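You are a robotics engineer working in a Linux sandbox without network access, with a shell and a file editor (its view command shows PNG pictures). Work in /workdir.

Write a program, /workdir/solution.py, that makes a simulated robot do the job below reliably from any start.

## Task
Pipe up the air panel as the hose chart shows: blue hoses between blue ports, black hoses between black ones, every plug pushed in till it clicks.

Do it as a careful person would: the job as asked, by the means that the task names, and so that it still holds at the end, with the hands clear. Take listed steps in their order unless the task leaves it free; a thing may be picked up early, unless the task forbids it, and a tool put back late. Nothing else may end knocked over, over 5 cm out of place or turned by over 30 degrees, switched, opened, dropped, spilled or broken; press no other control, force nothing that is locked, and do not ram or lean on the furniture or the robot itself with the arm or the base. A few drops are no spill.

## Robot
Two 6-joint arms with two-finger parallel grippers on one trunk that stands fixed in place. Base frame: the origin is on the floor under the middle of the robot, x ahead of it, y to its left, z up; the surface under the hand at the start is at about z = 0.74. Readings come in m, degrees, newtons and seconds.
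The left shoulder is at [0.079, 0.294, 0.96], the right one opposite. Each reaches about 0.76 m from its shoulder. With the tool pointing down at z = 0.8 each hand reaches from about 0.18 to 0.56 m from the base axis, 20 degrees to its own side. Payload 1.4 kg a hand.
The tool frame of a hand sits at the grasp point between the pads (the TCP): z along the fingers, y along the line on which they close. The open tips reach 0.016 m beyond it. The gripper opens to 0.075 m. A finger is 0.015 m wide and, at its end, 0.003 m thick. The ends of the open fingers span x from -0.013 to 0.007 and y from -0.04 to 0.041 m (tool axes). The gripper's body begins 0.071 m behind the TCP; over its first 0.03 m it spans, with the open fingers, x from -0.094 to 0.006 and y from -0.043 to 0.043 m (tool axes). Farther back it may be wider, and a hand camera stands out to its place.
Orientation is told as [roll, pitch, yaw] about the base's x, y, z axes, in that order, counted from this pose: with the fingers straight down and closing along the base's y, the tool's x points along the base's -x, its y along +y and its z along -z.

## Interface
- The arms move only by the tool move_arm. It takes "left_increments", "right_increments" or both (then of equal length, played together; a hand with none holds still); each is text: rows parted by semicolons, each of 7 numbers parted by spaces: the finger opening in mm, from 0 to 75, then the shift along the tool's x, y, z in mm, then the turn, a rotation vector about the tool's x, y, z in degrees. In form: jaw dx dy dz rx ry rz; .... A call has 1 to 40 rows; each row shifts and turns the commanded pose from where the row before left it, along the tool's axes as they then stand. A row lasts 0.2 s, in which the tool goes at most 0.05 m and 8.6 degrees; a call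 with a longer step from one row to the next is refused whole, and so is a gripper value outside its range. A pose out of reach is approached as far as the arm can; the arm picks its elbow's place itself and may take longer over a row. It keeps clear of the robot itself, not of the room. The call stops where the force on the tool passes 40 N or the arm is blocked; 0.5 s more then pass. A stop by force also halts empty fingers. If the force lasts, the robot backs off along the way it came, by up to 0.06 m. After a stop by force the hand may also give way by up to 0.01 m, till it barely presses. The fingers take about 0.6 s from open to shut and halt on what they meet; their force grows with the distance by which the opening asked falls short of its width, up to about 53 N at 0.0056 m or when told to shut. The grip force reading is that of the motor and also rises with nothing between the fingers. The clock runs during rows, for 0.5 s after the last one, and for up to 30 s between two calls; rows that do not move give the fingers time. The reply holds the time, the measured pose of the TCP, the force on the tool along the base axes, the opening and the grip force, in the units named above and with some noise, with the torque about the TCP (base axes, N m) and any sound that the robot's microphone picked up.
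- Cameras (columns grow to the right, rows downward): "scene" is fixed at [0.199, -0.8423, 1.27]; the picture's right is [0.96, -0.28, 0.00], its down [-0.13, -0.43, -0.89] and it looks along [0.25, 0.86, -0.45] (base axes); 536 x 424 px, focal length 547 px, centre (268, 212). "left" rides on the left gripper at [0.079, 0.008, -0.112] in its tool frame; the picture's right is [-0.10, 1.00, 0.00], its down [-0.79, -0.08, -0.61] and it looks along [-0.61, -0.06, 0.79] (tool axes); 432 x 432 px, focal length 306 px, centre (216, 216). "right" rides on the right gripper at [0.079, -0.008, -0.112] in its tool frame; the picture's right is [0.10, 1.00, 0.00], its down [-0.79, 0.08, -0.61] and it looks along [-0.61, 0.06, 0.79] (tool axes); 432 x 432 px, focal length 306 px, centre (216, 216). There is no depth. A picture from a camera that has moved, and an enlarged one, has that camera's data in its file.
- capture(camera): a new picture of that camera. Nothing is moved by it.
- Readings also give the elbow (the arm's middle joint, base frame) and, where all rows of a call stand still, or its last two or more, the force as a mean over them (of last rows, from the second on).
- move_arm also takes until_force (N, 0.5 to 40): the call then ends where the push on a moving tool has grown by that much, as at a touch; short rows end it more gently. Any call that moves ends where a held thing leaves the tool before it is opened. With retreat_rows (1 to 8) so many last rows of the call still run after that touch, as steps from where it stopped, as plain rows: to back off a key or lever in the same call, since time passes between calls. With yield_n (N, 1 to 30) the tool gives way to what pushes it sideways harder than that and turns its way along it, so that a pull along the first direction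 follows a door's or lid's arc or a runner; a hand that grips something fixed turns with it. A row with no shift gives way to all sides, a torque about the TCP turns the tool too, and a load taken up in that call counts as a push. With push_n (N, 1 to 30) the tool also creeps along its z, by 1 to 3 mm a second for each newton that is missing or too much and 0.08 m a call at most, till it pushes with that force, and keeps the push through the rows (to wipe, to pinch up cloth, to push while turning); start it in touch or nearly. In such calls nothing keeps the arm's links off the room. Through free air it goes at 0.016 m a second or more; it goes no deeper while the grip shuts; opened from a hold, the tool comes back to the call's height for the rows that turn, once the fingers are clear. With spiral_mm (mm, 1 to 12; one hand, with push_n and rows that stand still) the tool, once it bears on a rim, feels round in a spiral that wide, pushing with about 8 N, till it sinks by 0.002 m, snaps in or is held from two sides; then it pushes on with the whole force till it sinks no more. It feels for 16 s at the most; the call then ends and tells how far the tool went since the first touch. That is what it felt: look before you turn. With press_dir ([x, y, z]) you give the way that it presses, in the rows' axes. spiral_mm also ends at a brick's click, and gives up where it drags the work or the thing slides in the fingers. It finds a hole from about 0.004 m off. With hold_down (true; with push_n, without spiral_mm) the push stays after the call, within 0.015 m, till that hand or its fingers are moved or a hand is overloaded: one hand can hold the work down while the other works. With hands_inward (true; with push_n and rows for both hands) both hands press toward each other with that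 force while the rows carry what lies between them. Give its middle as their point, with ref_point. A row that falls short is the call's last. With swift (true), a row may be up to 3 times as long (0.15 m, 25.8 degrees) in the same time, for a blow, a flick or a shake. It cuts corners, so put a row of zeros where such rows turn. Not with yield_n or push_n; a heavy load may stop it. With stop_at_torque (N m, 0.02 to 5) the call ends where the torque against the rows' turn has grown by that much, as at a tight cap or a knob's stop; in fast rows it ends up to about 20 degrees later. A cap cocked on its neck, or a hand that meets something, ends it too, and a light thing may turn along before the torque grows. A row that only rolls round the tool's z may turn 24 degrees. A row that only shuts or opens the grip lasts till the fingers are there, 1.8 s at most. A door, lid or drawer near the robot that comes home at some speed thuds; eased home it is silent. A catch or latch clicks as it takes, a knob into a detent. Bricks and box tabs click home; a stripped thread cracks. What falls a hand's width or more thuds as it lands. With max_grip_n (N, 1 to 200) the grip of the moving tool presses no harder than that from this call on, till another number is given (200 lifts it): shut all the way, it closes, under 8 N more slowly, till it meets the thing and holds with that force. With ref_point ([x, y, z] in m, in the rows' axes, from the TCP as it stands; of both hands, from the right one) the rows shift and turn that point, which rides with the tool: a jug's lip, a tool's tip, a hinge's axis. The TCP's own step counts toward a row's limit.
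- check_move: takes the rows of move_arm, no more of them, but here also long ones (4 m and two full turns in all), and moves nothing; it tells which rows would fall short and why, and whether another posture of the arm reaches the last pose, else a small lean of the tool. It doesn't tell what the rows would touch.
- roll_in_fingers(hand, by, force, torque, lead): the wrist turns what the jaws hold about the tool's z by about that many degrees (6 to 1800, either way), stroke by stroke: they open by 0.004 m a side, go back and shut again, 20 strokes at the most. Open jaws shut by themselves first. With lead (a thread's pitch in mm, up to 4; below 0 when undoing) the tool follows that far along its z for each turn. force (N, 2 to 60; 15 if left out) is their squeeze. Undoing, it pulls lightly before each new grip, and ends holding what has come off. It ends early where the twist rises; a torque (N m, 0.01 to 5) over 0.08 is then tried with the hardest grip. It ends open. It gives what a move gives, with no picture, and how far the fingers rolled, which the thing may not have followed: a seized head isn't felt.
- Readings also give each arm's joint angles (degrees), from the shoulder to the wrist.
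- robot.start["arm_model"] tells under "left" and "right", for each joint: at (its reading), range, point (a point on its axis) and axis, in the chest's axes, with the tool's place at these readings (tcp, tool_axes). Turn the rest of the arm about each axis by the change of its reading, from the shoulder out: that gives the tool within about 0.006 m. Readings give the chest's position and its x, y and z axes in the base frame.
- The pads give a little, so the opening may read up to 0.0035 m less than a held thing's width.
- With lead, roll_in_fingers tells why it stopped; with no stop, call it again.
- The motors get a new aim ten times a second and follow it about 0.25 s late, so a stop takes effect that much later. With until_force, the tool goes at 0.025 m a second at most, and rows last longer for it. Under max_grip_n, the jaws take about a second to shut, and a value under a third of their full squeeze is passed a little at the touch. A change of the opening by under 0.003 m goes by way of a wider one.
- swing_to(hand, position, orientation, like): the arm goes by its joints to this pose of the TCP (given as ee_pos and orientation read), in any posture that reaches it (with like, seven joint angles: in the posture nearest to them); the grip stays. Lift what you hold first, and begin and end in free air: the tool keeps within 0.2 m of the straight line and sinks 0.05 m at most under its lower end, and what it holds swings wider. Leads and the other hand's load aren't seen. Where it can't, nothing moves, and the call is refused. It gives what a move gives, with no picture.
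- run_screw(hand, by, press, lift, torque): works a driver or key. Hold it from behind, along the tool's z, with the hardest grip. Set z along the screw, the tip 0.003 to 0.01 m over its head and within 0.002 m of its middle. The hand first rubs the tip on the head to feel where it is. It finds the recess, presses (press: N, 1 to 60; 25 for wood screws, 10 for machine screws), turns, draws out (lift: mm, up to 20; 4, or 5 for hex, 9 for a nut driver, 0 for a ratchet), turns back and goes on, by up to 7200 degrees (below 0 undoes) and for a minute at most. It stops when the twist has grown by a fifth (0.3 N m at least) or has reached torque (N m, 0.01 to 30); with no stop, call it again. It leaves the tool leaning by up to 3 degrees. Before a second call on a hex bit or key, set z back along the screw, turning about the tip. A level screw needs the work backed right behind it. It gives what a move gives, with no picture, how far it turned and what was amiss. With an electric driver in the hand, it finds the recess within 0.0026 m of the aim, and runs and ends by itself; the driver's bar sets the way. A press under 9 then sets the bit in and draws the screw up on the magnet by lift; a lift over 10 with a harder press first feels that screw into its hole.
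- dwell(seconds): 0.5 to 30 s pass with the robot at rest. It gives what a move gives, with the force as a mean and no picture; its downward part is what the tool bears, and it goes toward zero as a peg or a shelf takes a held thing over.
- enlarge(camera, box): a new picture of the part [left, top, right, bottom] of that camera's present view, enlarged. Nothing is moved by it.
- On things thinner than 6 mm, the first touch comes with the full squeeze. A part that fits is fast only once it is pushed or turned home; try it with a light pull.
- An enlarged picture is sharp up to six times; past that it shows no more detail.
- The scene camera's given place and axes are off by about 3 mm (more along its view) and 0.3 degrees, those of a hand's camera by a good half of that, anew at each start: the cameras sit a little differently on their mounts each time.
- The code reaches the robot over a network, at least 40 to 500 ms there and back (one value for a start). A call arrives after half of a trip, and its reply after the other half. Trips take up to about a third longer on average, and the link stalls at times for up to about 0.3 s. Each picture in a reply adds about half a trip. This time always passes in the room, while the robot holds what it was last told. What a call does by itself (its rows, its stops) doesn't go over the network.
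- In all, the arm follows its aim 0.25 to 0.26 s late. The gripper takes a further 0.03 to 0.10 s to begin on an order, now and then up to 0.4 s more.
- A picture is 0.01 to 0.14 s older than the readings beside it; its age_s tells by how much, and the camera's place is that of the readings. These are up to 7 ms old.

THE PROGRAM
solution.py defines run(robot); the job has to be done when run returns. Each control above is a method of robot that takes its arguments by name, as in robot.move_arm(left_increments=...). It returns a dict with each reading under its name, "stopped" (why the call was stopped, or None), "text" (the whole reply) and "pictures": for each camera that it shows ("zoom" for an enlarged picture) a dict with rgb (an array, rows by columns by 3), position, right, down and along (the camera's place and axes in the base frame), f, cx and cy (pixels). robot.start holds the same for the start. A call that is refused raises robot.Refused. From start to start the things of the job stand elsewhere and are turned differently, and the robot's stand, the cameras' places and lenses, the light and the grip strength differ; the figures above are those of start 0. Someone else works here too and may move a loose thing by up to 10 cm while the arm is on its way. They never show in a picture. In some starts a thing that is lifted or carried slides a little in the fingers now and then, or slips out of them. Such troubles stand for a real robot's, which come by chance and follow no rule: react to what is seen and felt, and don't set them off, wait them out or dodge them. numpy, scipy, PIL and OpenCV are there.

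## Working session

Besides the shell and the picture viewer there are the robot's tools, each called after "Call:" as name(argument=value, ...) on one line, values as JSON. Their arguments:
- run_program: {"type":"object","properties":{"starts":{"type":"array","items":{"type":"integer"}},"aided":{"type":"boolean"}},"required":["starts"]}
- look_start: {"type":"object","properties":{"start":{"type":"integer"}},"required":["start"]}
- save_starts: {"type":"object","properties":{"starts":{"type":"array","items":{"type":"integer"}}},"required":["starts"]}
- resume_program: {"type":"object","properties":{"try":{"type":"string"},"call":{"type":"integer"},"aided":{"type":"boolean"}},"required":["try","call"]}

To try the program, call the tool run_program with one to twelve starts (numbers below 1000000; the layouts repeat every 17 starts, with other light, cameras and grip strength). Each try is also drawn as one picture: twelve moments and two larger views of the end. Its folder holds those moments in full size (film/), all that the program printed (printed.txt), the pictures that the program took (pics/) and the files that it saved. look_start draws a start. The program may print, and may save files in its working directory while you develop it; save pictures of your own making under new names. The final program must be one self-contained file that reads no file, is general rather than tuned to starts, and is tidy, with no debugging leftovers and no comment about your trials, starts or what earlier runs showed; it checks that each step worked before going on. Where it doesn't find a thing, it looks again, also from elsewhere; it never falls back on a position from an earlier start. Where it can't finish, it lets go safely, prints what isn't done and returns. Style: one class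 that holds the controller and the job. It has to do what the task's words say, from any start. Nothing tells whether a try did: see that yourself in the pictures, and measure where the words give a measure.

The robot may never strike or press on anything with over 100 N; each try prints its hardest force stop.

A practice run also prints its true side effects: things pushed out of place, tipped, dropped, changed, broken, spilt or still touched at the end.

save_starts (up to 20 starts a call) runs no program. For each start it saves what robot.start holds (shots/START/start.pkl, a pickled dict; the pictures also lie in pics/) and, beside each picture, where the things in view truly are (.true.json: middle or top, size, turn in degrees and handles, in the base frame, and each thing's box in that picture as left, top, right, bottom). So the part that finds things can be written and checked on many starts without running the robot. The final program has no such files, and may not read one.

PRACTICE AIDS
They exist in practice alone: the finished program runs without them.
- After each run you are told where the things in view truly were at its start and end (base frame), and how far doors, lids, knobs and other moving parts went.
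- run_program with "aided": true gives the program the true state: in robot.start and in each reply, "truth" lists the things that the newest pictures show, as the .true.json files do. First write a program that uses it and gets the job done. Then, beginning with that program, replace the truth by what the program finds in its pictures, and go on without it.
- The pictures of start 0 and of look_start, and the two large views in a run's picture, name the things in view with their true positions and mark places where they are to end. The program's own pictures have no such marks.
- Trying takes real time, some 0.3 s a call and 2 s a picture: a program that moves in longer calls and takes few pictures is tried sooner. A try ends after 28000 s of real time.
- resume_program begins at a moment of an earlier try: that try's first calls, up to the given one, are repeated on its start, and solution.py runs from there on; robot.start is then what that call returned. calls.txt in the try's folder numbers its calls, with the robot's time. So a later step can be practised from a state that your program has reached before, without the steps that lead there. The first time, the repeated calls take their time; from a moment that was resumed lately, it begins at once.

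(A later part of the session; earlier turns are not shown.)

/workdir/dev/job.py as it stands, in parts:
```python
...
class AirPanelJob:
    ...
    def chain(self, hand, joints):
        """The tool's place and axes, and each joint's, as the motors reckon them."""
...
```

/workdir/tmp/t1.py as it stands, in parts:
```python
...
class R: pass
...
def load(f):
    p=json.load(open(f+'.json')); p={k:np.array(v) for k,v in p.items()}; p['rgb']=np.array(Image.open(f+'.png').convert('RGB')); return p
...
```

```bash
cd /workdir && cat dev/p5_pick.py dev/p6_hang.py dev/p7_seat.py dev/p8_main.py
```

```text
    # ---------------------------------------------------------------- taking a plug from the table

    def plan_grasp(self, hand, tip, axis):
        """The merit of the best way to take a lying plug, and its flip, lean and bank."""
        ways = np.column_stack(grid([180, 0], [PICK_LEAN, 30, 20, 10, 0, -10], np.arange(-30, 31, 6)))
        flip, lean, bank = ways.T
        places, tools = self.grasp_pose(tip, axis, ways.T)
        rating = np.min([self.rate(hand, places + height * UP, tools, 0.012, tips=False)[1] for height in (0, HOVER)], 0)
        merit = 1 + 0.6 * rating + (flip == 180) * (0.1 + (lean == PICK_LEAN)) + lean / 200 - (bank / 25) ** 2 / 2
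        best = np.argmax(merit * (rating > 0))
        return merit[best] * (rating[best] > 0), ways[best]

    @staticmethod
    def grasp_pose(tip, axis, way):
        tools = tool_axes(heading(axis) + way[0], way[1], way[2])
        return tip - GRIP_AT * axis - tools @ PAD, tools

    @staticmethod
    def crowding(view, tip, axis):
        """How much lies where the fingers go beside a plug, from 0 to 1."""
        depth, offset = (MM * values[:, None] for values in grid(np.arange(16, 40, 2), np.r_[-18:-10, 11:19]))
        pixels = project(view, tip - depth * axis + offset * np.cross(UP, axis))
        past_fingers = pixels[:, 1] < view["centre"][1] - 0.17 * view["f"]
        return min(1.0, 6 * np.mean(past_fingers * sum(sample(tint(view["rgb"], c), pixels) for c in COLOURS)))

    def survey(self, colour):
        """Look over the table for a loose plug of this colour; gives the hand, its way, the tip and the axis."""
        side, best = 1 if colour == "blue" else -1, (0,)
        for along, across in ((0.0, 0.22), (0.17, 0.22), (-0.1, 0.26), (0.1, 0.36), (0.26, 0.18), (-0.08, 0.05),
                              (-0.08, -0.1), (0.0, -0.22), (0.17, -0.22), (0.1, -0.36)):
            hand = HANDS[side * across < 0]
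            if np.abs(self.aim[OTHER[hand]] - self.rest_joints(OTHER[hand])).max() > 0.2:
                self.park(OTHER[hand])
            self.jaws[hand] = 75
            spot = np.r_[self.panel[:2] + [along, side * across], self.table]
            view = self.look_at(hand, spot, 0.28, 90 * SIDE[hand], 20)
            for tip, axis in self.lying_plugs(view, colour) if view else ():
                merit, way = self.plan_grasp(hand, tip, axis)
                merit *= 1 - 0.6 * self.crowding(view, tip, axis)
                merit *= 0.5 ** sum(np.linalg.norm(tip - missed) < 0.015 for missed in self.misses)
                best = max(best, (merit, hand, way, tip, axis), key=lambda entry: entry[0])
            if best[0] > (2 if along == 0 and across > 0 else 0):
                return best[1:]
        raise Setback(f"no loose {colour} plug is to be seen within reach")

    def pick(self, colour):
        hand, way, tip, axis = self.survey(colour)
        self.misses.append(tip)
        self.jaws[hand] = 28
        place, tool = self.grasp_pose(tip, axis, way)
        self.travel({hand: self.solve(hand, place + HOVER * UP, tool)[0]})
        for height in (0.016, 0.004):
            view = self.close_up(hand, tip - 0.02 * axis, 0.042)
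            seen = [plug for plug in self.lying_plugs(view, colour)
                    if np.linalg.norm(plug[0] - tip) < 0.018 and angle(plug[1], axis) < 20]
            if not seen:
                self.glide(hand, 0.06 * UP)
                raise Setback("the plug isn't where it was")
            tip, axis, _ = self.fit_plug(view, *seen[0], np.eye(3), [0.002, 0.002, 0.002, 0.01, 0.01, 0.05])
            place, tool = self.grasp_pose(tip, axis, way)
            self.reach(hand, place + height * UP, tool, 0.0015)
        self.glide(hand, (place[2] - self.pose(hand)[0][2] - 0.002) * UP, step=0.005)
        self.grip(hand, tip, axis)
        self.glide(hand, HOVER * UP, step=0.01)
        self.check_grip(hand)
        self.misses.pop()
        self.measure_held(hand, colour)

    def grip(self, hand, tip, axis):
        place, tool = self.pose(hand)
        self.set_jaws(hand, 0, rest=4)
        self.held[hand] = (tip - place) @ tool * [1, 0, 1], unit(axis @ tool * [1, 0, 1])

    def check_grip(self, *hands):
        for hand in hands:
            width = self.state[hand + "_width"]
            if not 0.009 < width < 0.0145:
                self.held[hand] = None
                raise Setback(f"the {hand} hand holds no plug (opening {width / MM:.1f} mm)")

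    def held_plug(self, hand):
        place, tool = self.pose(hand)
        return place + tool @ self.held[hand][0], tool @ self.held[hand][1]

    def measure_held(self, hand, colour, view=None):
        """See how the plug sits in the fingers; tells whether it was made out."""
        tip, axis = self.held_plug(hand)
        view = view or self.close_up(hand, tip - 0.015 * axis, 0.032)
        found = self.plug_near(view, colour, tip, axis, 0.012, 10, held=True)
        if found:
            place, tool = self.pose(hand)
            self.held[hand] = (found[0] - place) @ tool, found[1] @ tool
        return bool(found)

    def sits_well(self, hand):
        """Whether the hand can stand the plug upright on a port and stay clear of the panel."""
        tip, axis = self.held[hand]
        return 46 < angle(axis, UP) < 70 and axis[0] > 0 and 0.02 < (tip - PAD) @ axis < 0.036

    # ---------------------------------------------------------------- taking the other plug in the air

    def hang_offset(self, hand, tools):
        """From the tool to the middle of the plug that hangs at the far end of the held hose."""
        tip, axis = self.held[hand]
        out = -tools @ axis
        half = np.radians(angle(out, -UP))[..., None] / 2
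        bend = 2 * HOSE_BEND * (np.sin(half) * unit(out * [1, 1, 0]) + (1 - np.cos(half)) * UP)
        return tools @ (tip - PLUG_LENGTH * axis) + bend - (HOSE_LENGTH + PLUG_LENGTH - GRIP_AT) * UP

    def taking_joints(self, hand, points, back, other_joints=None):
        """The best joints, and their rating, to wait this far from each point where a plug hangs."""
        yaws = SIDE[hand] * np.arange(-100, 1, 10)
        tools = tool_axes(yaws, TAKE_LEAN)
        places = points[..., None, :] - tools @ PAD
        tools = np.broadcast_to(tools, places.shape + (3,))
        rating = self.rate(hand, places + 0.03 * level(yaws), tools, other_joints=other_joints)[1]
        joints, waiting = self.rate(hand, places - back * level(yaws), tools, other_joints=other_joints)
        rating = np.minimum(rating, waiting) - abs(SIDE[hand] * yaws + 45) / 300
        best = np.argmax(rating, -1)[..., None]
        return np.take_along_axis(joints, best[..., None], -2)[..., 0, :], rating.max(-1)

    def plan_meeting(self, holder):
        """The holder's joints for dangling the free plug where the other hand can take it, and that place."""
        along, across = grid(np.arange(-0.08, 0.07, 0.02), np.arange(-0.05, 0.24, 0.02))
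        points = np.column_stack([self.panel[0] + along, self.panel[1] + SIDE[holder] * across,
                                  np.full(len(along), self.table + HANG_HEIGHT)])
        yaw, lean, roll = grid(np.arange(-60, 31, 15), np.arange(-85, -44, 10), np.arange(-120, 121, 20))
        tools = tool_axes(SIDE[holder] * yaw, lean) @ turn(np.outer(np.radians(roll), UP))
        places = points[:, None] - self.hang_offset(holder, tools)
        joints, margin = self.solve(holder, places, np.broadcast_to(tools, places.shape + (3,)))
        falls_clear = np.minimum(tools[:, 2] @ np.cross(PLUG_AXIS, [0, -1, 0]), 0.3)
        holding = np.minimum((margin - 3) / 12, 1) + falls_clear - abs(yaw + 20) / 300
        holding -= 0.1 * abs(joints[..., 5] - self.aim[holder][5])
        joints = joints[range(len(points)), holding.argmax(1)]
        taking = self.taking_joints(OTHER[holder], points, 0.08, joints[:, None])[1]
        best = np.argmax(np.minimum(holding.max(1), taking) + 2 * across - 2 * abs(along + 0.04))
        return joints[best], points[best]

    def lift_hose(self, holder):
        """Raise the held plug till the other one hangs free; gives the place where it should hang."""
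        joints, point = self.plan_meeting(holder)
        place, tool = self.aimed(holder)
        if place[2] < self.table + 0.1:
            top, top_tool = self.true_chain(holder, joints)[:2]
            stops = top + np.linspace(0, 1, 11)[:, None] * (place - top) * [1, 1, 0]
            over, rating = self.rate(holder, stops, np.broadcast_to(top_tool, (11, 3, 3)))
            self.travel({holder: over[np.argmax(np.arange(11) * (rating > 0.3))]}, 0.03)
        self.travel({holder: joints}, 0.025)
        self.check_grip(holder)
        return point

    def take_hanging(self, holder, colour):
        hand, point = OTHER[holder], self.lift_hose(holder)
        self.jaws[hand] = 60
        self.travel({hand: self.taking_joints(hand, point, 0.08)[0]})
        self.call("dwell", seconds=2)
        yaw, lean = heading(self.aimed(hand)[1][:, 2]), TAKE_LEAN
        plug = self.plug_near(self.capture(hand), colour, point - GRIP_AT * UP, -UP, 0.1, 30)
        for k, back in enumerate((0.04, 0, 0, 0, 0, 0)):
            self.check_grip(holder)
            if plug is None:
                raise Setback("the hanging plug isn't to be seen")
            tip, axis = plug
            grip = tip - (GRIP_AT + 0.001) * axis + (0.001 - back) * level(yaw)
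            place, tool = self.pose(hand)
            miss = grip - place - tool @ PAD
            if k > 1 and np.all(abs(miss @ turn(np.radians(yaw) * UP)) < [0.003, 0.008, 0.002]):
                break
            if k == 5:
                raise Setback("the hanging plug keeps dodging the fingers")
            if k > 1 and miss @ level(yaw) > 0.005:
                lean -= 3
                grip -= 0.005 * level(yaw)
            self.jaws[hand], tool = 60 if back else 40, tool_axes(yaw, lean)
            self.reach(hand, grip - tool @ PAD, tool, 0.002, 0.012)
            plug = self.plug_near(self.close_up(hand, tip - 0.02 * axis, 0.035 + back / 2), colour, *plug, 0.03, 16)
        self.grip(hand, tip, axis)
        self.check_grip(hand, holder)
        self.measure_held(hand, colour)

    @staticmethod
    def lined_up(tools, local, direction):
        """These tool axes, turned the shortest way till a direction in the tool frame lies as wanted."""
        now = tools @ local
        return turn(unit(np.cross(now, direction)) * np.radians(angle(now, direction))[..., None]) @ tools

    def let_go(self, hand, back=0.05):
        self.set_jaws(hand, 28, rest=2)
        self.held[hand] = None
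        self.glide(hand, -back * self.aimed(hand)[1][:, 2], step=0.015)

    def hand_over(self, hand):
        """Let a plug that sits badly hang from the other hand, so that it can be taken anew."""
        joints, point = self.plan_meeting(OTHER[hand])
        below = self.taking_joints(hand, point + 0.06 * UP, 0.02, joints)[0]
        self.travel({OTHER[hand]: joints, hand: below}, 0.025)
        self.let_go(hand)

    # ---------------------------------------------------------------- seating a plug

    def upright(self, hand, point, yaw):
        """The pose that stands the held plug upright with its tip at this point."""
        tip, axis = self.held[hand]
        tools = self.lined_up(tool_axes(yaw, PICK_LEAN - 90), axis, -UP)
        return point - tools @ tip, tools

    def plan_seating(self, hand, port):
        """Yaws for seating a plug in this port, with the joints to wait over it and their merits."""
        yaws, top = SIDE[hand] * np.arange(-110, 31, 7), self.ports()[port]
        away = self.rest_joints(OTHER[hand])
        joints, merit = self.rate(hand, *self.upright(hand, top + 0.05 * UP, yaws), other_joints=away)
        down = self.rate(hand, *self.upright(hand, top - TIP_LENGTH * UP, yaws), 0.02, other_joints=away, tips=False)[1]
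        merit = np.minimum(merit, down)
        for other in self.ports()[list(self.seated)]:
            behind = np.clip((top - other) @ level(yaws).T, 0, 0.16)[:, None]
            merit = np.minimum(merit, np.linalg.norm(top - behind * level(yaws) - other, axis=1) / 0.03)
        return yaws, joints, merit - abs(SIDE[hand] * yaws + 50) / 200

    def bring_to_ports(self, targets):
        """Carry the held plugs over their ports; gives each hand's yaw."""
        plans = {hand: self.plan_seating(hand, port) for hand, port in targets.items()}
        if len(plans) == 2:
            (_, left, left_merit), (_, right, right_merit) = plans["left"], plans["right"]
            apart = self.clearance("left", np.broadcast_to(left[:, None], (len(left), *right.shape)), right)
            merit = np.minimum(np.minimum.outer(left_merit, right_merit), apart / 0.02)
            merit = merit + 0.2 * np.add.outer(left_merit, right_merit)
            picks = dict(zip(HANDS, np.unravel_index(merit.argmax(), merit.shape)))
        else:
            picks = {hand: plan[2].argmax() for hand, plan in plans.items()}
        self.travel({hand: plans[hand][1][k] for hand, k in picks.items()}, 0.025)
        self.check_grip(*targets)
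        return {hand: plans[hand][0][k] for hand, k in picks.items()}

    def line_up(self, hand, port, yaw):
        """Guide the plug's tip by camera till it stands just over the port; gives the port's top as seen."""
        top, colour = self.ports()[port], COLOURS[port % 2]
        self.measure_held(hand, colour)
        for height in (0.018, 0.006, 0.006, 0.006):
            self.reach(hand, *self.upright(hand, top + height * UP, yaw), step=0.012)
            self.check_grip(hand)
            view = self.close_up(hand, top + (0.008 + height / 2) * UP, 0.026 + height / 2)
            seen = self.fit_port(view, top)
            top = top if seen is None else seen
            self.measure_held(hand, colour, view)
            if height < 0.01 and np.linalg.norm((self.held_plug(hand)[0] - top)[:2]) < 0.0012:
                break
        return top

    def push_home(self, hand, top):
        """Push the plug down till it clicks or the arm gives way too far; tells whether it clicked."""
        gap = self.held_plug(hand)[0] - top
        slack = self.pose(hand)[0] - self.aimed(hand)[0]
        clicked, shift = False, -gap - 0.004 * UP
        for _ in range(8):
            clicked = "snap" in str(self.glide(hand, shift, step=0.003).get("heard"))
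            lag = self.pose(hand)[0] - self.aimed(hand)[0] - slack
            if clicked or lag[2] > 0.014:
                break
            shift = -0.004 * UP
        self.glide(hand, lag if clicked else lag + 0.02 * UP, step=0.005)
        return clicked

    def seat(self, hand, port, yaw):
        for _ in range(3):
            if self.push_home(hand, self.line_up(hand, port, yaw)):
                self.seated.add(port)
                self.let_go(hand)
                self.park(hand)
                return
        raise Setback(f"the plug doesn't click into {PORT_NAMES[port]}")

    # ---------------------------------------------------------------- the job

    def step(self, pair):
        """Do the next thing that this hose needs."""
        colour = COLOURS[pair[0] % 2]
        free = sorted((port for port in pair if port not in self.seated), key=lambda port: -PORTS[port, 1])
        holders = [hand for hand in HANDS if self.held[hand]]
        self.check_grip(*holders)
        awkward = [hand for hand in holders if not self.sits_well(hand)]
        if not holders:
            self.pick(colour)
        elif len(holders) < len(free):
            self.take_hanging(holders[0], colour)
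        elif awkward and len(holders) == 2:
            self.hand_over(awkward[0])
        else:
            targets = dict(zip(holders, free))
            yaws = self.bring_to_ports(targets)
            for hand, port in targets.items():
                self.seat(hand, port, yaws[hand])

    def fit_hose(self, pair):
        for _ in range(12):
            try:
                self.step(pair)
            except Setback as setback:
                print(f"{PORT_NAMES[pair[1]]}: {setback}")
                raise
            if self.seated.issuperset(pair):
                return

    def run(self):
        self.find_panel()
        self.calibrate()
        pairs = self.read_chart()
        for pair in sorted(pairs, key=lambda pair: (abs(PORTS[pair[1], 1]), PORTS[pair[1], 1], -pair[1])):
            self.fit_hose(pair)


def run(robot):
    AirPanelJob(robot).run()
```

```bash
cd /workdir && cat dev/wrap.py dev/build.py tmp/ed.py tmp/t1.py tmp/t8.py tmp/last.sh; cat solution.py
```

```text
"""Development wrapper: logs calls, records pictures and state, compares with the truth."""
import sys,os,pickle,traceback,copy
from job import *
np.set_printoptions(precision=4,suppress=True,linewidth=200,legacy='1.25')
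def mm(v): return np.round(np.asarray(v)*1000,1)
class Dbg(AirPanelJob):
    def __init__(s,robot):
        super().__init__(robot); s.V=[]; s.n=0; s.snaps={}; s.truth=[]; s.depth=0
    def snapshot(s):
        return copy.deepcopy({k:getattr(s,k) for k in s.__dict__ if k not in('robot','V','snaps','state','sightings','arms','depth','find_panel','calibrate')})
    def call(s,name,**k):
        r=super().call(name,**k); s.n+=1
        if r.get('truth'): s.truth=r['truth']
        if name in('capture','enlarge'):
            c=k['camera']; s.V.append((s.n,c,r['pictures']['zoom' if name=='enlarge' else c],None if c=='scene' else s.joints(c),r.get('truth')))
        if r.get('stopped') or r.get('heard'): s.say('  !!',name,r.get('stopped'),r.get('heard'))
        with open('calls.log','a') as f:
            print(s.n,'%.1f'%s.state['t'],name,*['| %s %s lag %s F %s w %.1f'%(h[0],s.pose(h)[0].round(3),mm(s.reading(h)[0]-s.command[h][0]),s.state[h+'_ft_force'],s.state[h+'_width']*1000) for h in HANDS if h+'_increments' in k],r.get('heard') or '',file=f)
        return r
    def say(s,*a): print('#%d t%.0f'%(s.n,s.state['t']),*a)
    def vs(s,plug):
        if plug is None: return 'None'
        c=plug[0]-0.022*plug[1]; T=[t for t in s.truth if 'plug' in t['name']]
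        if not T: return 'c %s ax %s'%(c.round(3),plug[1].round(2))
        t=min(T,key=lambda t:np.linalg.norm(c-t['centre']))
        return 'c %s err %s tilt %.0f/%s'%(c.round(3),mm(c-t['centre']),angle(plug[1],-UP),t['tilt'])
    def plug_near(s,view,colour,tip,axis,reach,tilt,held=False):
        r=super().plug_near(view,colour,tip,axis,reach,tilt,held)
        if not held: s.say('  hanging',s.vs(r),'moved',None if r is None else mm(r[0]-tip))
        return r
    def measure_held(s,hand,colour,view=None):
        r=super().measure_held(hand,colour,view); t,a=s.held[hand]
        s.say('  held',hand,r,'tip',mm(t),'ang %.1f side %.1f'%(np.degrees(np.arctan2(a[2],a[0])),np.degrees(a[1])),'out %.1f'%((t-PAD)@a*1000),'off %.1f'%(np.cross(t-PAD,a)[1]*1000),s.vs(s.held_plug(hand))); return r
    def fit_port(s,view,p):
        r=super().fit_port(view,p); s.say('  port',None if r is None else (r.round(4),mm(r-p))); return r
    def push_home(s,hand,top):
        s.say(' push gap',mm(s.held_plug(hand)[0]-top)); r=super().push_home(hand,top); s.say(' pushed',r); return r
    def survey(s,*a):
        r=super().survey(*a); s.say(' survey',r[0],r[1],s.vs(r[2:]),'head %.0f'%heading(r[3])); return r
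    def grip(s,hand,tip,axis):
        super().grip(hand,tip,axis); s.say(' grip',hand,s.vs((tip,axis)),'w',s.state[hand+'_width'])
    def plan_meeting(s,h):
        r=super().plan_meeting(h); p,R=s.true_chain(h,r[0])[:2]; s.say(' meeting',r[1].round(3),'holder',p.round(3),'yaw %.0f'%heading(R[:,2])); return r
    def bring_to_ports(s,t):
        r=super().bring_to_ports(t); s.say(' at ports',t,r); return r
    def step(s,pair):
        s.snaps[s.n]=s.snapshot(); s.say('STEP',pair,'held',[h for h in HANDS if s.held[h]],'seated',sorted(s.seated)); return super().step(pair)
    def read_chart(s):
        if getattr(s,'pairs_',None): return s.pairs_
        s.pairs_=super().read_chart(); s.say('chart',s.pairs_,'panel',s.panel,[len(x[3]) for x in s.sightings]); return s.pairs_
def go(robot,resume=None,cls=Dbg):
    sys.stdout=open('log.txt','w',buffering=1)
    if resume:
        run,n=resume; rec=pickle.load(open(f'/workdir/runs/{run}/rec.pkl','rb')); now=dict(robot.start)
        class Rb:
            start=rec['start']
            def __getattr__(s,k): return getattr(robot,k)
        j=cls(Rb()); j.__dict__.update(rec['snaps'][n]); j.state.update(now); j.find_panel=j.calibrate=lambda:None
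    else: j=cls(robot)
    try: j.run()
    except Exception: traceback.print_exc(file=sys.stdout)
    finally:
        j.say('END seated',sorted(j.seated))
        pickle.dump(dict(start=j.robot.start,last=j.snapshot() if not resume else None,V=j.V,snaps=j.snaps,errors=j.errors,guess=j.panel_guess),open('rec.pkl','wb'))
import glob
s=''.join(open(f).read() for f in sorted(glob.glob('/workdir/dev/p[0-9]*.py')))
open('/workdir/dev/job.py','w').write(s)
def sub(f,*pairs):
    p='/workdir/dev/'+f; s=open(p).read()
    for a,b in zip(pairs[::2],pairs[1::2]):
        assert a in s,a
        s=s.replace(a,b)
    open(p,'w').write(s)
def between(f,a,b,new):
    p='/workdir/dev/'+f; s=open(p).read(); i=s.index(a); j=s.index(b,i) if b else len(s)
    open(p,'w').write(s[:i]+new+s[j:])
import sys; sys.path.insert(0,'/workdir/dev')
import pickle, json, time
from job import *
from PIL import Image
np.set_printoptions(precision=4,suppress=True,linewidth=200)
class R: pass
def mk(s):
    r=R(); r.start=pickle.load(open(f'/workdir/shots/{s}/start.pkl','rb')); return AirPanelJob(r)
def load(f):
    p=json.load(open(f+'.json')); p={k:np.array(v) for k,v in p.items()}; p['rgb']=np.array(Image.open(f+'.png').convert('RGB')); return p
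def raw(p): return {"rgb":p['rgb'].astype(np.float32),'f':float(p['f']),'position':p['position'],'centre':np.array([p['cx'],p['cy']]),'axes':np.column_stack([p[n] for n in ('right','down','along')])}
if __name__=='__main__':
    j=mk(0); print(tool_axes(30,20)); 
    import base; print(base.tool(30,20))
    rng=np.random.RandomState(0)
    j.errors[10:]=rng.normal(0,.01,36)
    for h in HANDS:
        q=np.radians(rng.uniform([-60,-40,30,-80,10,-110],[100,80,160,80,170,110],(1000,6)))
        p,Rm,_,_=j.true_chain(h,q); q2,m=j.solve(h,p,Rm); e=np.degrees(np.abs(q2-q).max(1)); print(np.percentile(e,[50,80,90,99]), j.solve(h,p[0],Rm[0])[0]-q[0], np.percentile(np.linalg.norm(j.true_chain(h,q2)[0]-p,axis=1),[50,80,90,99]))
    for s in (0,11,7):
        j=mk(s); pan,am,rec=pickle.load(open(f'/workdir/runs/006_start{s}/rec.pkl','rb'))
        j.panel_guess,sc=j.search_panel(j.calibrated('scene',j.robot.start['pictures']['scene']),0.22,0.004); print(j.panel_guess,sc)
        out=[];E=[];t=time.time()
        for h,p,st in rec:
            j.state.update(st)
            if h!='scene': E.append(np.linalg.norm(j.chain(h,j.joints(h))[0]-j.reading(h)[0]))
            ok=j.sight_ports(j.calibrated(h,p)); out.append(len(j.sightings[-1][3]) if ok else 0)
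        print(out,j.panel,time.time()-t,max(E)); print(np.degrees(j.errors[10:16]),np.degrees(j.errors[28:34]))
        pickle.dump((j.panel_guess,j.errors),open(f'/workdir/tmp/err{s}.pkl','wb'))
from t2 import *
for s in (0,20):
    j=mk(s%17); L=pickle.load(open(f'/workdir/runs/014_start{s}/fr.pkl','rb'))
    for b in range(4):
        B=L[26*b:26*b+26]; h=B[0][0]; lag=[];tau=[];Q=[];A=[]
        for _,aim,q,qj,F,T,cmd,rd in B:
            p,Rm,P,ax=j.chain(h,qj); J=np.c_[np.cross(ax,p-P),ax]
            dq=np.linalg.solve(J.T,np.r_[cmd[0]-rd[0],turn_of(cmd[1]@rd[1].T)])
            lag.append(dq); tau.append(-J@np.r_[F,T]); A.append(aim); Q.append(aim-dq)
        lag,tau,Q,A=map(np.array,(lag,tau,Q,A))
        K=[np.polyfit(lag[:,k],tau[:,k],1) for k in range(6)]
        mv=np.diff(Q,axis=0); out=[]
        for k in range(6):
            up=lag[1:,k][mv[:,k]>0.004]; dn=lag[1:,k][mv[:,k]<-0.004]; out.append((np.median(up)-np.median(dn))/2); out.append((np.median(up)+np.median(dn))/2); out.append(np.r_[up-up.mean(),dn-dn.mean()].std())
        out=np.degrees(np.array(out)).reshape(6,3).T
        print(s,h,'K',np.array(K)[:,0].round(0),'corr',np.array([np.corrcoef(lag[:,k],tau[:,k])[0,1] for k in range(6)]).round(2),'\n   dead',out[0].round(2),'bias',out[1].round(2),'sd',out[2].round(2))
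        if s==0 and b==0:
            for k in (1,3): print(np.degrees(np.c_[np.diff(A[:,k]),mv[:,k],lag[1:,k]]).round(2).T)
#!/bin/bash
ls -d /workdir/runs/* | tail -${1:-1}
import sys; sys.path.insert(0,'/workdir/dev')
from wrap import *
def run(robot):
    j=AirPanelJob(robot); j.panel_guess[:2]=j.search_panel(j.lens('scene'),.22,.004)[0][:2]; j.park(*HANDS); L=[]
    rng=np.random.RandomState(0)
    for h in HANDS:
        for P,R in (([0.42,0.05*SIDE[h],0.9],tool_axes(-50*SIDE[h],-55)),([0.45,0.25*SIDE[h],0.86],tool_axes(90*SIDE[h],38))):
            j.travel({h:j.solve(h,np.array(P),R)[0]}); q0=j.aim[h].copy(); s=np.zeros(6)
            for k in range(26):
                if k%2==0: d=rng.choice([-1,1],6)*rng.choice([.004,.01,.02,.035],6)*[1,1,1,1.5,2,2]; d=np.where(abs(j.aim[h]+2*d-q0)>.1,-d,d)
                j.play({h:np.array([j.aim[h],j.aim[h]+d])},rest=2)
                L.append((h,j.aim[h].copy(),j.solve(h,*j.pose(h))[0],j.joints(h),j.state[h+'_ft_force'],j.state[h+'_torque'],j.command[h],j.reading(h)))
        j.park(h)
    pickle.dump(L,open('fr.pkl','wb'))
```

```bash
cd /workdir && cat runs/013_start0/log.txt; tail -60 runs/013_start0/calls.log; ls runs/013_start0 runs/013_start0/film; cat tmp/t2.py tmp/mk.py
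```

```text
#39 t71 STEP (1, 9) held ['right'] seated []
#39 t71  meeting [ 0.405 -0.201  0.901] holder [ 0.404 -0.152  1.267] yaw 15
#44 t87   hanging c [ 0.421 -0.229  0.921] err [ 4.3 -9.2  3.5] tilt 3/3 moved [ 17.4 -28.4  23.3]
#48 t92   hanging c [ 0.415 -0.223  0.92 ] err [-1.4 -4.1  2.8] tilt 3/3 moved [-6.7  6.  -0.7]
#50 t94   hanging c [ 0.415 -0.221  0.92 ] err [-0.7 -2.3  2.7] tilt 3/3 moved [ 0.6  1.9 -0.1]
#51 t96  grip left c [ 0.415 -0.221  0.92 ] err [ 1.3 -0.3  2.7] tilt 3/1 w 0.0117
#52 t96   held left True tip [23.8 -1.2 24.4] ang 32.0 side -0.3 out 26.8 off -2.1 c [ 0.412 -0.223  0.92 ] err [-2. -2.  3.] tilt 2/1
#52 t96 STEP (1, 9) held ['left', 'right'] seated []
#53 t103  at ports {'left': 1, 'right': 9} {'left': -47, 'right': 54}
#54 t103   held left True tip [24.3 -0.9 23.6] ang 30.8 side -0.5 out 26.8 off -2.5 c [0.442 0.081 0.865] err [-3.8  0.1 -0.1] tilt 2/2
#59 t108   port (array([0.4476, 0.0783, 0.7949]), array([ 2.5, -1.9, -1.9]))
#59 t108   held left True tip [24.4 -0.7 24.2] ang 29.9 side -0.6 out 27.2 off -1.6 c [0.447 0.08  0.837] err [-3.9 -1.3 -0.8] tilt 0/1
#63 t112   port (array([0.4446, 0.079 , 0.7955]), array([-2.9,  0.7,  0.7]))
#63 t112   held left True tip [24.2 -0.9 23.9] ang 30.1 side -0.5 out 26.9 off -1.8 c [0.447 0.078 0.824] err [-4.7 -2.3 -0.3] tilt 0/2
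#67 t115   port (array([0.4455, 0.0798, 0.7961]), array([0.9, 0.8, 0.6]))
#67 t115   held left True tip [24.1 -1.  23.7] ang 30.3 side -0.6 out 26.7 off -2.1 c [0.445 0.08  0.824] err [-4.3 -1.1 -0.4] tilt 0/1
#67 t115  push gap [-0.7  0.1  5.4]
#72 t122   !! move_arm None snap
#73 t123  pushed True
#77 t131   held right True tip [17.5  0.2 29.6] ang 37.3 side -0.2 out 24.6 off 3.4 c [0.569 0.026 0.869] err [-4.8  1.2  1.4] tilt 1/1
#82 t136   port (array([0.5716, 0.03  , 0.7971]), array([1.4, 0.6, 0.4]))
#82 t136   held right True tip [17.8  0.5 29.2] ang 37.8 side -0.3 out 24.6 off 2.7 c [0.57  0.029 0.836] err [-4.  -1.6  0.9] tilt 1/1
#85 t139   port (array([0.5714, 0.0299, 0.7967]), array([-0.2, -0.2, -0.5]))
#85 t139   held right True tip [17.1  0.6 30.8] ang 38.4 side 0.0 out 25.0 off 4.1 c [0.572 0.031 0.825] err [-4.   0.1  0.4] tilt 1/0
#90 t144   port (array([0.5718, 0.031 , 0.7986]), array([0.4, 1.1, 1.9]))
#90 t144   held right True tip [16.9  0.3 30.5] ang 37.1 side 0.0 out 24.7 off 4.6 c [0.571 0.029 0.822] err [-3.4  0.9  2.1] tilt 2/1
#94 t147   port None
#94 t147   held right True tip [17.4  0.6 29.4] ang 37.8 side -0.1 out 24.4 off 3.1 c [0.571 0.03  0.828] err [-4.6 -0.2  2.5] tilt 1/1
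#94 t147  push gap [ 0.1 -1.1  7. ]
#100 t157  pushed False
#101 t157   held right True tip [17.4  0.6 29.5] ang 37.3 side -0.3 out 24.4 off 3.3 c [0.58  0.039 0.836] err [-5.3  1.5  3.1] tilt 2/2
#106 t162   port (array([0.5717, 0.0314, 0.7982]), array([1.5, 2. , 1.4]))
#106 t162   held right True tip [17.7  0.2 29.4] ang 37.7 side -0.2 out 24.6 off 3.0 c [0.568 0.029 0.835] err [-4.5 -0.2  2.3] tilt 1/1
#110 t166   port (array([0.5708, 0.0319, 0.7971]), array([-0.9,  0.5, -1. ]))
#110 t166   held right True tip [17.7  0.3 29.6] ang 37.7 side -0.4 out 24.7 off 3.1 c [0.572 0.032 0.825] err [-5.4  0.6  1.2] tilt 0/1
#110 t166  push gap [ 0.9 -0.3  6.1]
#117 t175   !! move_arm None snap
#118 t177  pushed True
#121 t186 STEP (0, 8) held [] seated [1, 9]
#123 t190  survey left [180  38   0] c [0.415 0.247 0.748] err [-7.8 -0.2  1.8] tilt 90/90 head -92
#134 t203  grip left c [0.415 0.247 0.747] err [-12.    0.1   0.2] tilt 90/91 w 0.0114
#136 t205   held left True tip [17.1 -1.1 32.4] ang 38.4 side -1.6 out 26.1 off 5.4 c [0.418 0.245 0.777] err [-7.4 -1.5  0.3] tilt 90/90
#136 t205 STEP (0, 8) held ['left'] seated [1, 9]
#136 t205  meeting [0.405 0.259 0.901] holder [0.404 0.211 1.269] yaw -15
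#141 t220   hanging c [0.409 0.279 0.924] err [0.6 2.8 1.3] tilt 1/2 moved [ 3.8 19.5 27. ]
#146 t226   hanging c [0.406 0.275 0.926] err [-2.2 -0.6  2.8] tilt 1/2 moved [-2.9 -3.6  1.5]
#149 t229   hanging c [0.405 0.275 0.925] err [-2.9 -1.   2. ] tilt 1/2 moved [-0.8 -0.4 -0.8]
#150 t231  grip right c [0.405 0.275 0.925] err [-2.9  0.   3. ] tilt 1/1 w 0.0118
#151 t231   held right True tip [24.7 -0.2 23.9] ang 30.3 side -0.5 out 27.3 off -2.1 c [0.404 0.274 0.924] err [-3.7 -0.8  1.7] tilt 0/1
#151 t231 STEP (0, 8) held ['left', 'right'] seated [1, 9]
#152 t238  at ports {'left': 0, 'right': 8} {'left': -47, 'right': 12}
#153 t238   held left True tip [15.  -0.7 32.5] ang 38.6 side -0.4 out 24.5 off 6.7 c [0.446 0.115 0.87 ] err [-4.2 -1.5 -1.3] tilt 1/1
#156 t241   port (array([0.4446, 0.1164, 0.7954]), array([-0.4,  2.2, -1.3]))
#156 t241   held left True tip [15.7 -0.8 31.3] ang 38.7 side 0.7 out 24.3 off 5.2 c [0.444 0.115 0.837] err [-5.   0.9 -0.7] tilt 1/1
#158 t243   port (array([0.4443, 0.1165, 0.7957]), array([-0.3,  0.1,  0.2]))
#158 t243   held left True tip [15.3 -0.5 32.3] ang 38.1 side -0.2 out 24.5 off 6.6 c [0.445 0.115 0.822] err [-4.6 -0.6 -1.5] tilt 1/1
#161 t245   port (array([0.4444, 0.1163, 0.7966]), array([ 0.1, -0.2,  0.9]))
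#161 t245   held left True tip [14.7 -1.  33. ] ang 38.1 side 0.0 out 24.5 off 7.5 c [0.444 0.115 0.823] err [-3.1 -1.7 -0.7] tilt 0/1
#161 t245  push gap [-0.4 -1.1  4.7]
#169 t257  pushed False
#170 t257   held left True tip [16.3 -0.7 30.6] ang 36.6 side 0.3 out 24.2 off 5.2 c [0.453 0.109 0.828] err [-5.3 -2.6 -0.2] tilt 1/3
#172 t259   port (array([0.4448, 0.1163, 0.7965]), array([-0.3,  2.1, -0.3]))
#172 t259   held left True tip [16.4 -0.7 31.9] ang 35.6 side 0.2 out 24.9 off 6.6 c [0.447 0.114 0.837] err [-3.1 -1.4 -1.4] tilt 1/2
#176 t262   port (array([0.4442, 0.1167, 0.7956]), array([-0.6,  0.4, -0.9]))
#176 t262   held left True tip [17.3 -0.4 29.2] ang 34.3 side 0.2 out 24.0 off 4.5 c [0.443 0.118 0.825] err [-4.5  1.  -1.1] tilt 1/1
#178 t264   port (array([0.4438, 0.1169, 0.7954]), array([-0.3,  0.2, -0.2]))
#178 t264   held left True tip [16.9 -0.6 29.8] ang 33.5 side 0.5 out 23.9 off 5.5 c [0.445 0.116 0.825] err [-5.1 -0.  -1.5] tilt 1/0
#178 t264  push gap [ 1.  -0.6  7.1]
#186 t276  pushed False
#187 t276   held left True tip [18.3 -1.3 27.2] ang 31.7 side -0.8 out 23.6 off 3.3 c [0.452 0.11  0.825] err [-4.8 -1.5 -0.3] tilt 2/9
#190 t279   port (array([0.4443, 0.1162, 0.796 ]), array([-0.7,  2. , -0.7]))
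#190 t279   held left True tip [17.8 -0.9 27.1] ang 29.4 side -0.4 out 23.0 off 4.4 c [0.446 0.114 0.838] err [-4.  -0.4 -1. ] tilt 2/7
#193 t281   port (array([0.4467, 0.1142, 0.7951]), array([ 2.3, -2. , -0.9]))
#193 t281   held left True tip [18.3 -0.7 26.6] ang 29.1 side -0.3 out 23.1 off 3.9 c [0.444 0.117 0.824] err [-4.   0.1 -0.4] tilt 0/5
#195 t283   port (array([0.4456, 0.1122, 0.795 ]), array([-1. , -2. , -0.1]))
#195 t283   held left True tip [18.5 -1.2 26.5] ang 28.5 side -0.4 out 23.1 off 3.9 c [0.446 0.114 0.824] err [-4.9 -1.8 -1.5] tilt 1/4
#198 t285   port (array([0.4448, 0.1158, 0.7946]), array([-0.8,  3.7, -0.4]))
#198 t285   held left True tip [18.3 -0.4 26.7] ang 27.0 side -0.3 out 23.0 off 4.8 c [0.447 0.112 0.823] err [-3.8 -1.1 -0.9] tilt 1/4
#198 t285  push gap [ 2.1 -3.5  6.5]
#206 t298  pushed False
FEED blue: the plug doesn't click into VALVE 1 blue
Traceback (most recent call last):
  File "/workdir/dev/wrap.py", line 60, in go
    try: j.run()
         ~~~~~^^
  File "/workdir/dev/job.py", line 1133, in run
    self.fit_hose(pair)
    ~~~~~~~~~~~~~^^^^^^
  File "/workdir/dev/job.py", line 1121, in fit_hose
    self.step(pair)
    ~~~~~~~~~^^^^^^
  File "/workdir/dev/wrap.py", line 47, in step
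    s.snaps[s.n]=s.snapshot(); s.say('STEP',pair,'held',[h for h in HANDS if s.held[h]],'seated',sorted(s.seated)); return super().step(pair)
                                                                                                                           ~~~~~~~~~~~~^^^^^^
  File "/workdir/dev/job.py", line 1116, in step
    self.seat(hand, port, yaws[hand])
    ~~~~~~~~~^^^^^^^^^^^^^^^^^^^^^^^^
  File "/workdir/dev/job.py", line 1095, in seat
    raise Setback(f"the plug doesn't click into {PORT_NAMES[port]}")
job.Setback: the plug doesn't click into VALVE 1 blue
#206 t298 END seated [1, 9]
147 228.1 move_arm | r [0.401 0.268 0.941] lag [1.  2.5 4.3] F [-6.0, -11.1, -0.8] w 39.6 
148 229.2 move_arm | r [0.4   0.268 0.937] lag [0.8 2.5 3.4] F [-6.9, -10.7, -0.9] w 39.6 
149 229.2 enlarge 
150 231.3 move_arm | r [0.399 0.268 0.935] lag [0.1 2.  1.8] F [0.3, 1.3, 2.1] w 11.8 
151 231.3 enlarge 
152 238.3 move_arm | l [0.435 0.126 0.88 ] lag [-0.1  1.1 -0.5] F [0.5, 0.4, 3.0] w 11.3 | r [0.515 0.029 0.881] lag [-2.4  1.5  0.9] F [-4.9, -5.6, 0.5] w 11.7 
153 238.3 enlarge 
154 240.2 move_arm | l [0.434 0.125 0.847] lag [-0.2  0.2  0.2] F [-0.8, 0.2, 3.3] w 11.3 
155 241.2 move_arm | l [0.435 0.126 0.847] lag [0.2 0.3 0.5] F [-0.4, -0.2, 3.4] w 11.3 
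156 241.2 enlarge 
157 242.8 move_arm | l [0.435 0.127 0.833] lag [-0.4 -0.2 -0.2] F [-2.6, -0.3, 3.4] w 11.3 
158 242.8 enlarge 
159 244.1 move_arm | l [0.433 0.128 0.832] lag [-1.4 -0.4 -1.9] F [4.8, -1.1, -2.9] w 11.3 
160 245.1 move_arm | l [0.433 0.128 0.833] lag [-1.7 -0.5 -2. ] F [6.0, -1.2, -3.9] w 11.3 
161 245.1 enlarge 
162 247.0 move_arm | l [0.434 0.128 0.828] lag [-0.8 -1.7  1.7] F [-0.4, -0.2, 3.6] w 11.3 
163 248.3 move_arm | l [0.435 0.128 0.824] lag [-0.6 -1.9  2.1] F [-1.6, 0.4, 5.5] w 11.3 
164 249.5 move_arm | l [0.434 0.128 0.821] lag [-1.  -2.2  2.8] F [-2.7, 0.6, 8.0] w 11.3 
165 250.8 move_arm | l [0.435 0.126 0.819] lag [-0.3 -3.9  4.5] F [-6.1, 3.8, 12.4] w 11.3 
166 252.0 move_arm | l [0.436 0.124 0.818] lag [ 0.7 -5.5  7.4] F [-5.9, 5.7, 14.4] w 11.3 
167 253.3 move_arm | l [0.438 0.123 0.816] lag [ 2.7 -7.2 10.2] F [-11.2, 6.5, 16.3] w 11.3 
168 254.6 move_arm | l [0.439 0.121 0.815] lag [ 3.6 -8.5 12.7] F [-13.4, 9.9, 22.1] w 11.3 
169 257.4 move_arm | l [0.443 0.121 0.837] lag [ 2.  -0.9  0.5] F [0.0, 0.1, -4.3] w 11.3 
170 257.4 enlarge 
171 258.9 move_arm | l [0.436 0.126 0.847] lag [ 2.7 -0.6  1.1] F [5.0, -2.9, -2.5] w 11.3 
172 258.9 enlarge 
173 260.4 move_arm | l [0.432 0.129 0.834] lag [ 0.4 -0.3  0.4] F [-0.4, 0.0, 3.9] w 11.3 
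174 261.5 move_arm | l [0.433 0.129 0.834] lag [-0.2  0.2  0.4] F [-2.3, -0.5, 2.9] w 11.3 
175 262.5 move_arm | l [0.434 0.129 0.834] lag [ 0.1 -0.   0. ] F [1.3, -0.4, 1.9] w 11.3 
176 262.5 enlarge 
177 263.8 move_arm | l [0.435 0.128 0.833] lag [0.3 0.2 1. ] F [0.2, 0.3, 3.2] w 11.3 
178 263.8 enlarge 
179 265.9 move_arm | l [0.435 0.127 0.823] lag [ 1.4 -1.5  2.1] F [-1.4, 0.1, 4.7] w 11.3 
180 267.2 move_arm | l [0.435 0.126 0.82 ] lag [ 0.9 -2.2  3.2] F [-4.1, 2.6, 8.5] w 11.3 
181 268.4 move_arm | l [0.435 0.125 0.818] lag [ 1.3 -2.8  4.5] F [-8.5, 4.7, 12.3] w 11.3 
182 269.7 move_arm | l [0.437 0.124 0.817] lag [ 2.7 -3.9  7.8] F [-5.9, 5.4, 14.2] w 11.3 
183 270.9 move_arm | l [0.438 0.122 0.816] lag [ 4.  -5.6 10.8] F [-8.8, 7.4, 16.1] w 11.3 
184 272.2 move_arm | l [0.439 0.121 0.814] lag [ 5.1 -6.7 13.5] F [-13.7, 8.5, 19.8] w 11.3 
185 273.4 move_arm | l [0.44  0.12  0.813] lag [ 6.2 -8.  16.2] F [-15.2, 12.5, 22.6] w 11.3 
186 276.3 move_arm | l [0.444 0.12  0.833] lag [3.6 0.3 0.9] F [-0.1, 0.1, -4.3] w 11.3 
187 276.3 enlarge 
188 277.8 move_arm | l [0.433 0.123 0.843] lag [-0.1 -1.2 -1.2] F [4.3, -0.9, -2.3] w 11.3 
189 278.9 move_arm | l [0.437 0.125 0.845] lag [ 0.8 -0.8  0. ] F [2.3, -1.2, 0.1] w 11.3 
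190 278.9 enlarge 
191 280.4 move_arm | l [0.434 0.129 0.831] lag [0.3 0.2 0.1] F [0.1, -0.4, 3.9] w 11.3 
192 281.4 move_arm | l [0.435 0.128 0.831] lag [ 0.2  0.4 -0.3] F [-4.1, 0.6, 2.8] w 11.3 
193 281.4 enlarge 
194 282.8 move_arm | l [0.437 0.125 0.831] lag [-0.   0.7  0.2] F [-4.9, 2.4, 3.4] w 11.3 
195 282.8 enlarge 
196 284.3 move_arm | l [0.437 0.123 0.83 ] lag [ 0.5 -0.   0.6] F [-2.3, 1.1, 3.5] w 11.3 
197 285.3 move_arm | l [0.437 0.123 0.83 ] lag [1.  0.1 0.6] F [-1.7, 0.9, 3.3] w 11.3 
198 285.3 enlarge 
199 287.5 move_arm | l [0.437 0.125 0.821] lag [ 2.6 -1.4  2.5] F [-2.0, 0.3, 5.5] w 11.3 
200 288.8 move_arm | l [0.436 0.124 0.818] lag [ 2.1 -2.4  3.2] F [-2.9, 1.8, 8.3] w 11.3 
201 290.0 move_arm | l [0.436 0.124 0.816] lag [ 1.9 -3.   5.4] F [-6.7, 5.9, 11.9] w 11.3 
202 291.2 move_arm | l [0.437 0.123 0.815] lag [ 3.2 -4.1  8.6] F [-8.3, 7.3, 14.5] w 11.3 
203 292.5 move_arm | l [0.439 0.121 0.814] lag [ 4.2 -5.9 11.2] F [-8.2, 8.8, 16.0] w 11.3 
204 293.8 move_arm | l [0.439 0.12  0.813] lag [ 4.6 -6.8 14.5] F [-12.8, 10.9, 19.7] w 11.3 
205 295.0 move_arm | l [0.44  0.119 0.812] lag [ 5.4 -7.8 17.5] F [-13.6, 12.8, 20.7] w 11.3 
206 297.9 move_arm | l [0.441 0.117 0.833] lag [ 2.1 -1.1  1.4] F [0.0, -0.5, -5.1] w 11.3 
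runs/013_start0:
calls.log
calls.txt
film
film.png
log.txt
pics
printed.txt
rec.pkl
solution.py

runs/013_start0/film:
00_0s.png
01_22s.png
02_45s.png
03_66s.png
04_84s.png
05_103s.png
06_131s.png
07_157s.png
08_186s.png
09_223s.png
10_266s.png
11_298s.png
import sys; sys.path.insert(0,'/workdir/tmp')
from t1 import *
from mk import montage
def rec(run,s):
    j=mk(s); j.panel_guess,j.errors,j.chart,V=pickle.load(open(f'/workdir/runs/{run}_start{s}/rec.pkl','rb')); return j,V
if __name__=='__main__':
  ims=[]
  for s,ks in ((0,range(12,20)),(5,[12])):
    j,V=rec('010',s)
    for k in ks:
        c,p,q,tr=V[k]; v=j.calibrated(c,p,q); m=j.find_chart(v)
        print(s,k,c,m is not None,j.chart and j.chart[0])
        if m is None: continue
        for i,col in enumerate(COLOURS):
            ink = cv2.dilate(tint(v["rgb"], col), np.ones((2, 2)))
            print(np.array([[j.trace_line(ink,m,6+2*a+i,2*b+i) for b in range(3)] for a in range(3)]).round(2).tolist())
        Y,Z=np.meshgrid(np.arange(.23,-.23,-.001),np.arange(.26,.02,-.001))
        px=cv2.perspectiveTransform(np.stack([Y,Z],-1),m)
        ims.append(sample(v['rgb'],px).astype(np.uint8)); ims.append((sample(np.dstack([tint(v['rgb'],'black'),0*ink,tint(v['rgb'],'blue')]),px)*255).astype(np.uint8))
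  montage(ims[:8]+ims[-2:],'/workdir/tmp/a.png',2)
import sys, numpy as np
from PIL import Image, ImageDraw
def montage(files,out,cols=3,scale=1.0,label=True):
    ims=[Image.open(f).convert('RGB') if isinstance(f,str) else Image.fromarray(f) for f in files]
    if scale!=1: ims=[i.resize((int(i.width*scale),int(i.height*scale)),Image.LANCZOS) for i in ims]
    W=max(i.width for i in ims);H=max(i.height for i in ims)
    rows=(len(ims)+cols-1)//cols
    M=Image.new('RGB',(W*min(cols,len(ims)),H*rows))
    for k,i in enumerate(ims):
        if label and isinstance(files[k],str): ImageDraw.Draw(i).text((3,3),files[k].split('/')[-1][:-4],fill=(255,255,0))
        M.paste(i,((k%cols)*W,(k//cols)*H))
    M.save(out)
if __name__=='__main__':
    montage(sys.argv[4:],sys.argv[1],int(sys.argv[2]),float(sys.argv[3]))
```

View /workdir/runs/013_start0/film.png

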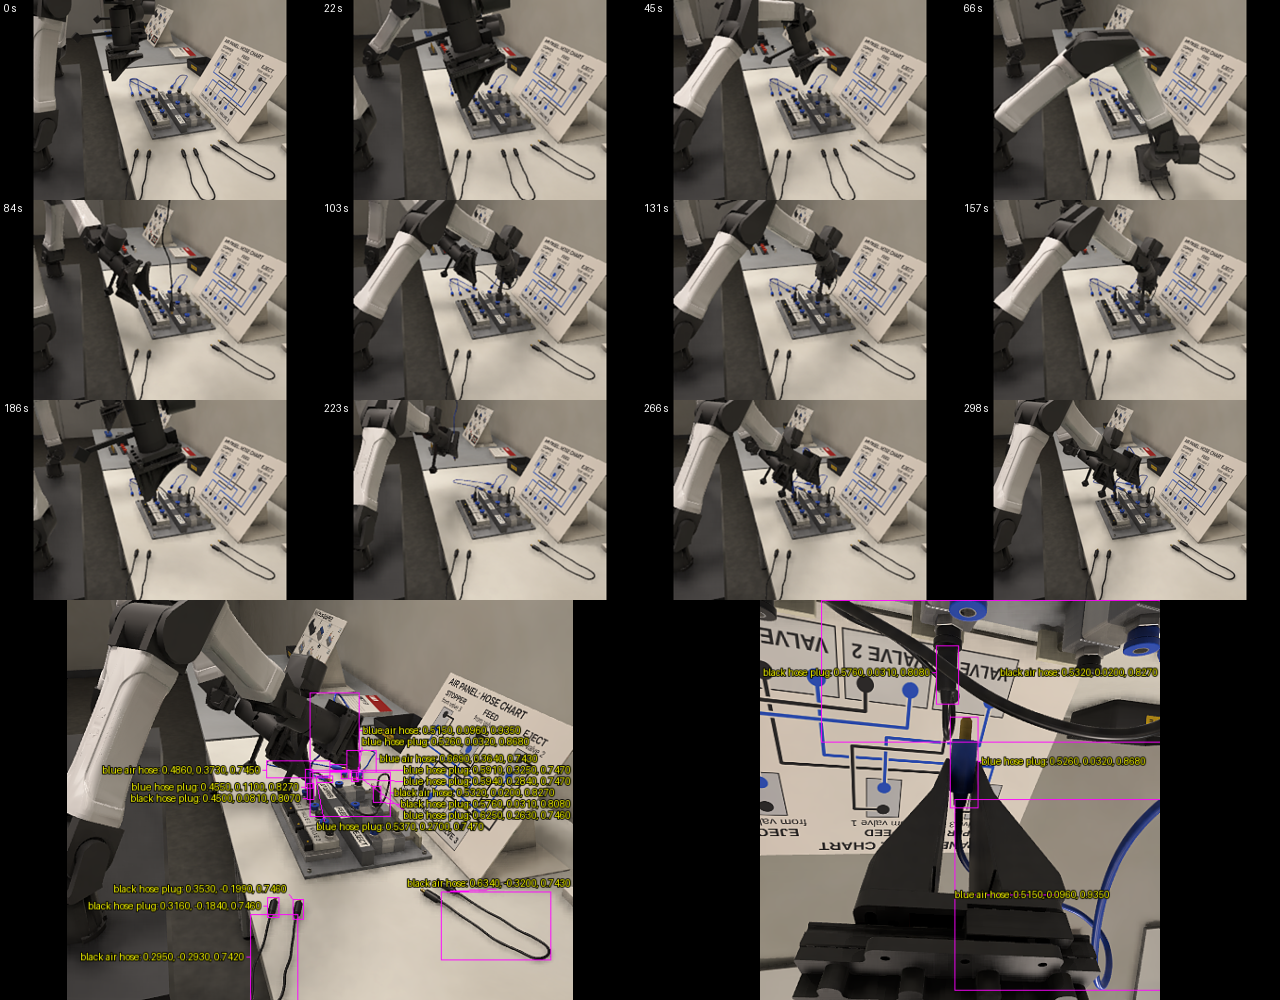

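```bash
cd /workdir && cat > tmp/t9.py <<'EOF'
from t1 import *
rec=pickle.load(open('/workdir/runs/013_start0/rec.pkl','rb'))
r=R(); r.start=rec['start']; j=AirPanelJob(r)
q=[v[3] for v in rec['V'] if v[0]==161][0]
p,Rm,P,ax=j.chain('left',q); J=np.cross(ax,p-P).T; Jw=ax.T
print(np.degrees(q))
for K in ([80,80,80,10,10,10],[80,80,80,40,10,10],[80,80,80,20,20,20]):
    Jf=np.r_[J,Jw]; Kc=np.linalg.inv(Jf@np.diag(1/np.array(K))@Jf.T); C=J@np.diag(1/np.array(K))@J.T
    print(K); print(C*1000); print('lag for F',C@[-13.4,9.9,22.1]*1000, C@[-15.2,12.5,22.6]*1000)
EOF
cd tmp && python3 t9.py
```

```text
[ 17.1  17.  136.4 -23.7  65.2 -20.8]
[80, 80, 80, 10, 10, 10]
[[ 5.9339  0.6814  4.257 ]
 [ 0.6814  4.2147 -1.8905]
 [ 4.257  -1.8905  5.5963]]
lag for F [21.3106 -9.1857 47.9183] [14.5297 -0.3992 38.1385]
[80, 80, 80, 40, 10, 10]
[[ 3.7263  1.3605  2.3037]
 [ 1.3605  4.0058 -1.2897]
 [ 2.3037 -1.2897  3.868 ]]
lag for F [14.4474 -7.0744 41.8456] [12.4291  0.247  36.2798]
[80, 80, 80, 20, 20, 20]
[[ 4.027   0.4847  3.1078]
 [ 0.4847  3.0817 -1.2465]
 [ 3.1078 -1.2465  4.381 ]]
lag for F [19.5191 -3.534  42.836 ] [15.0847  2.9828 36.1915]
```

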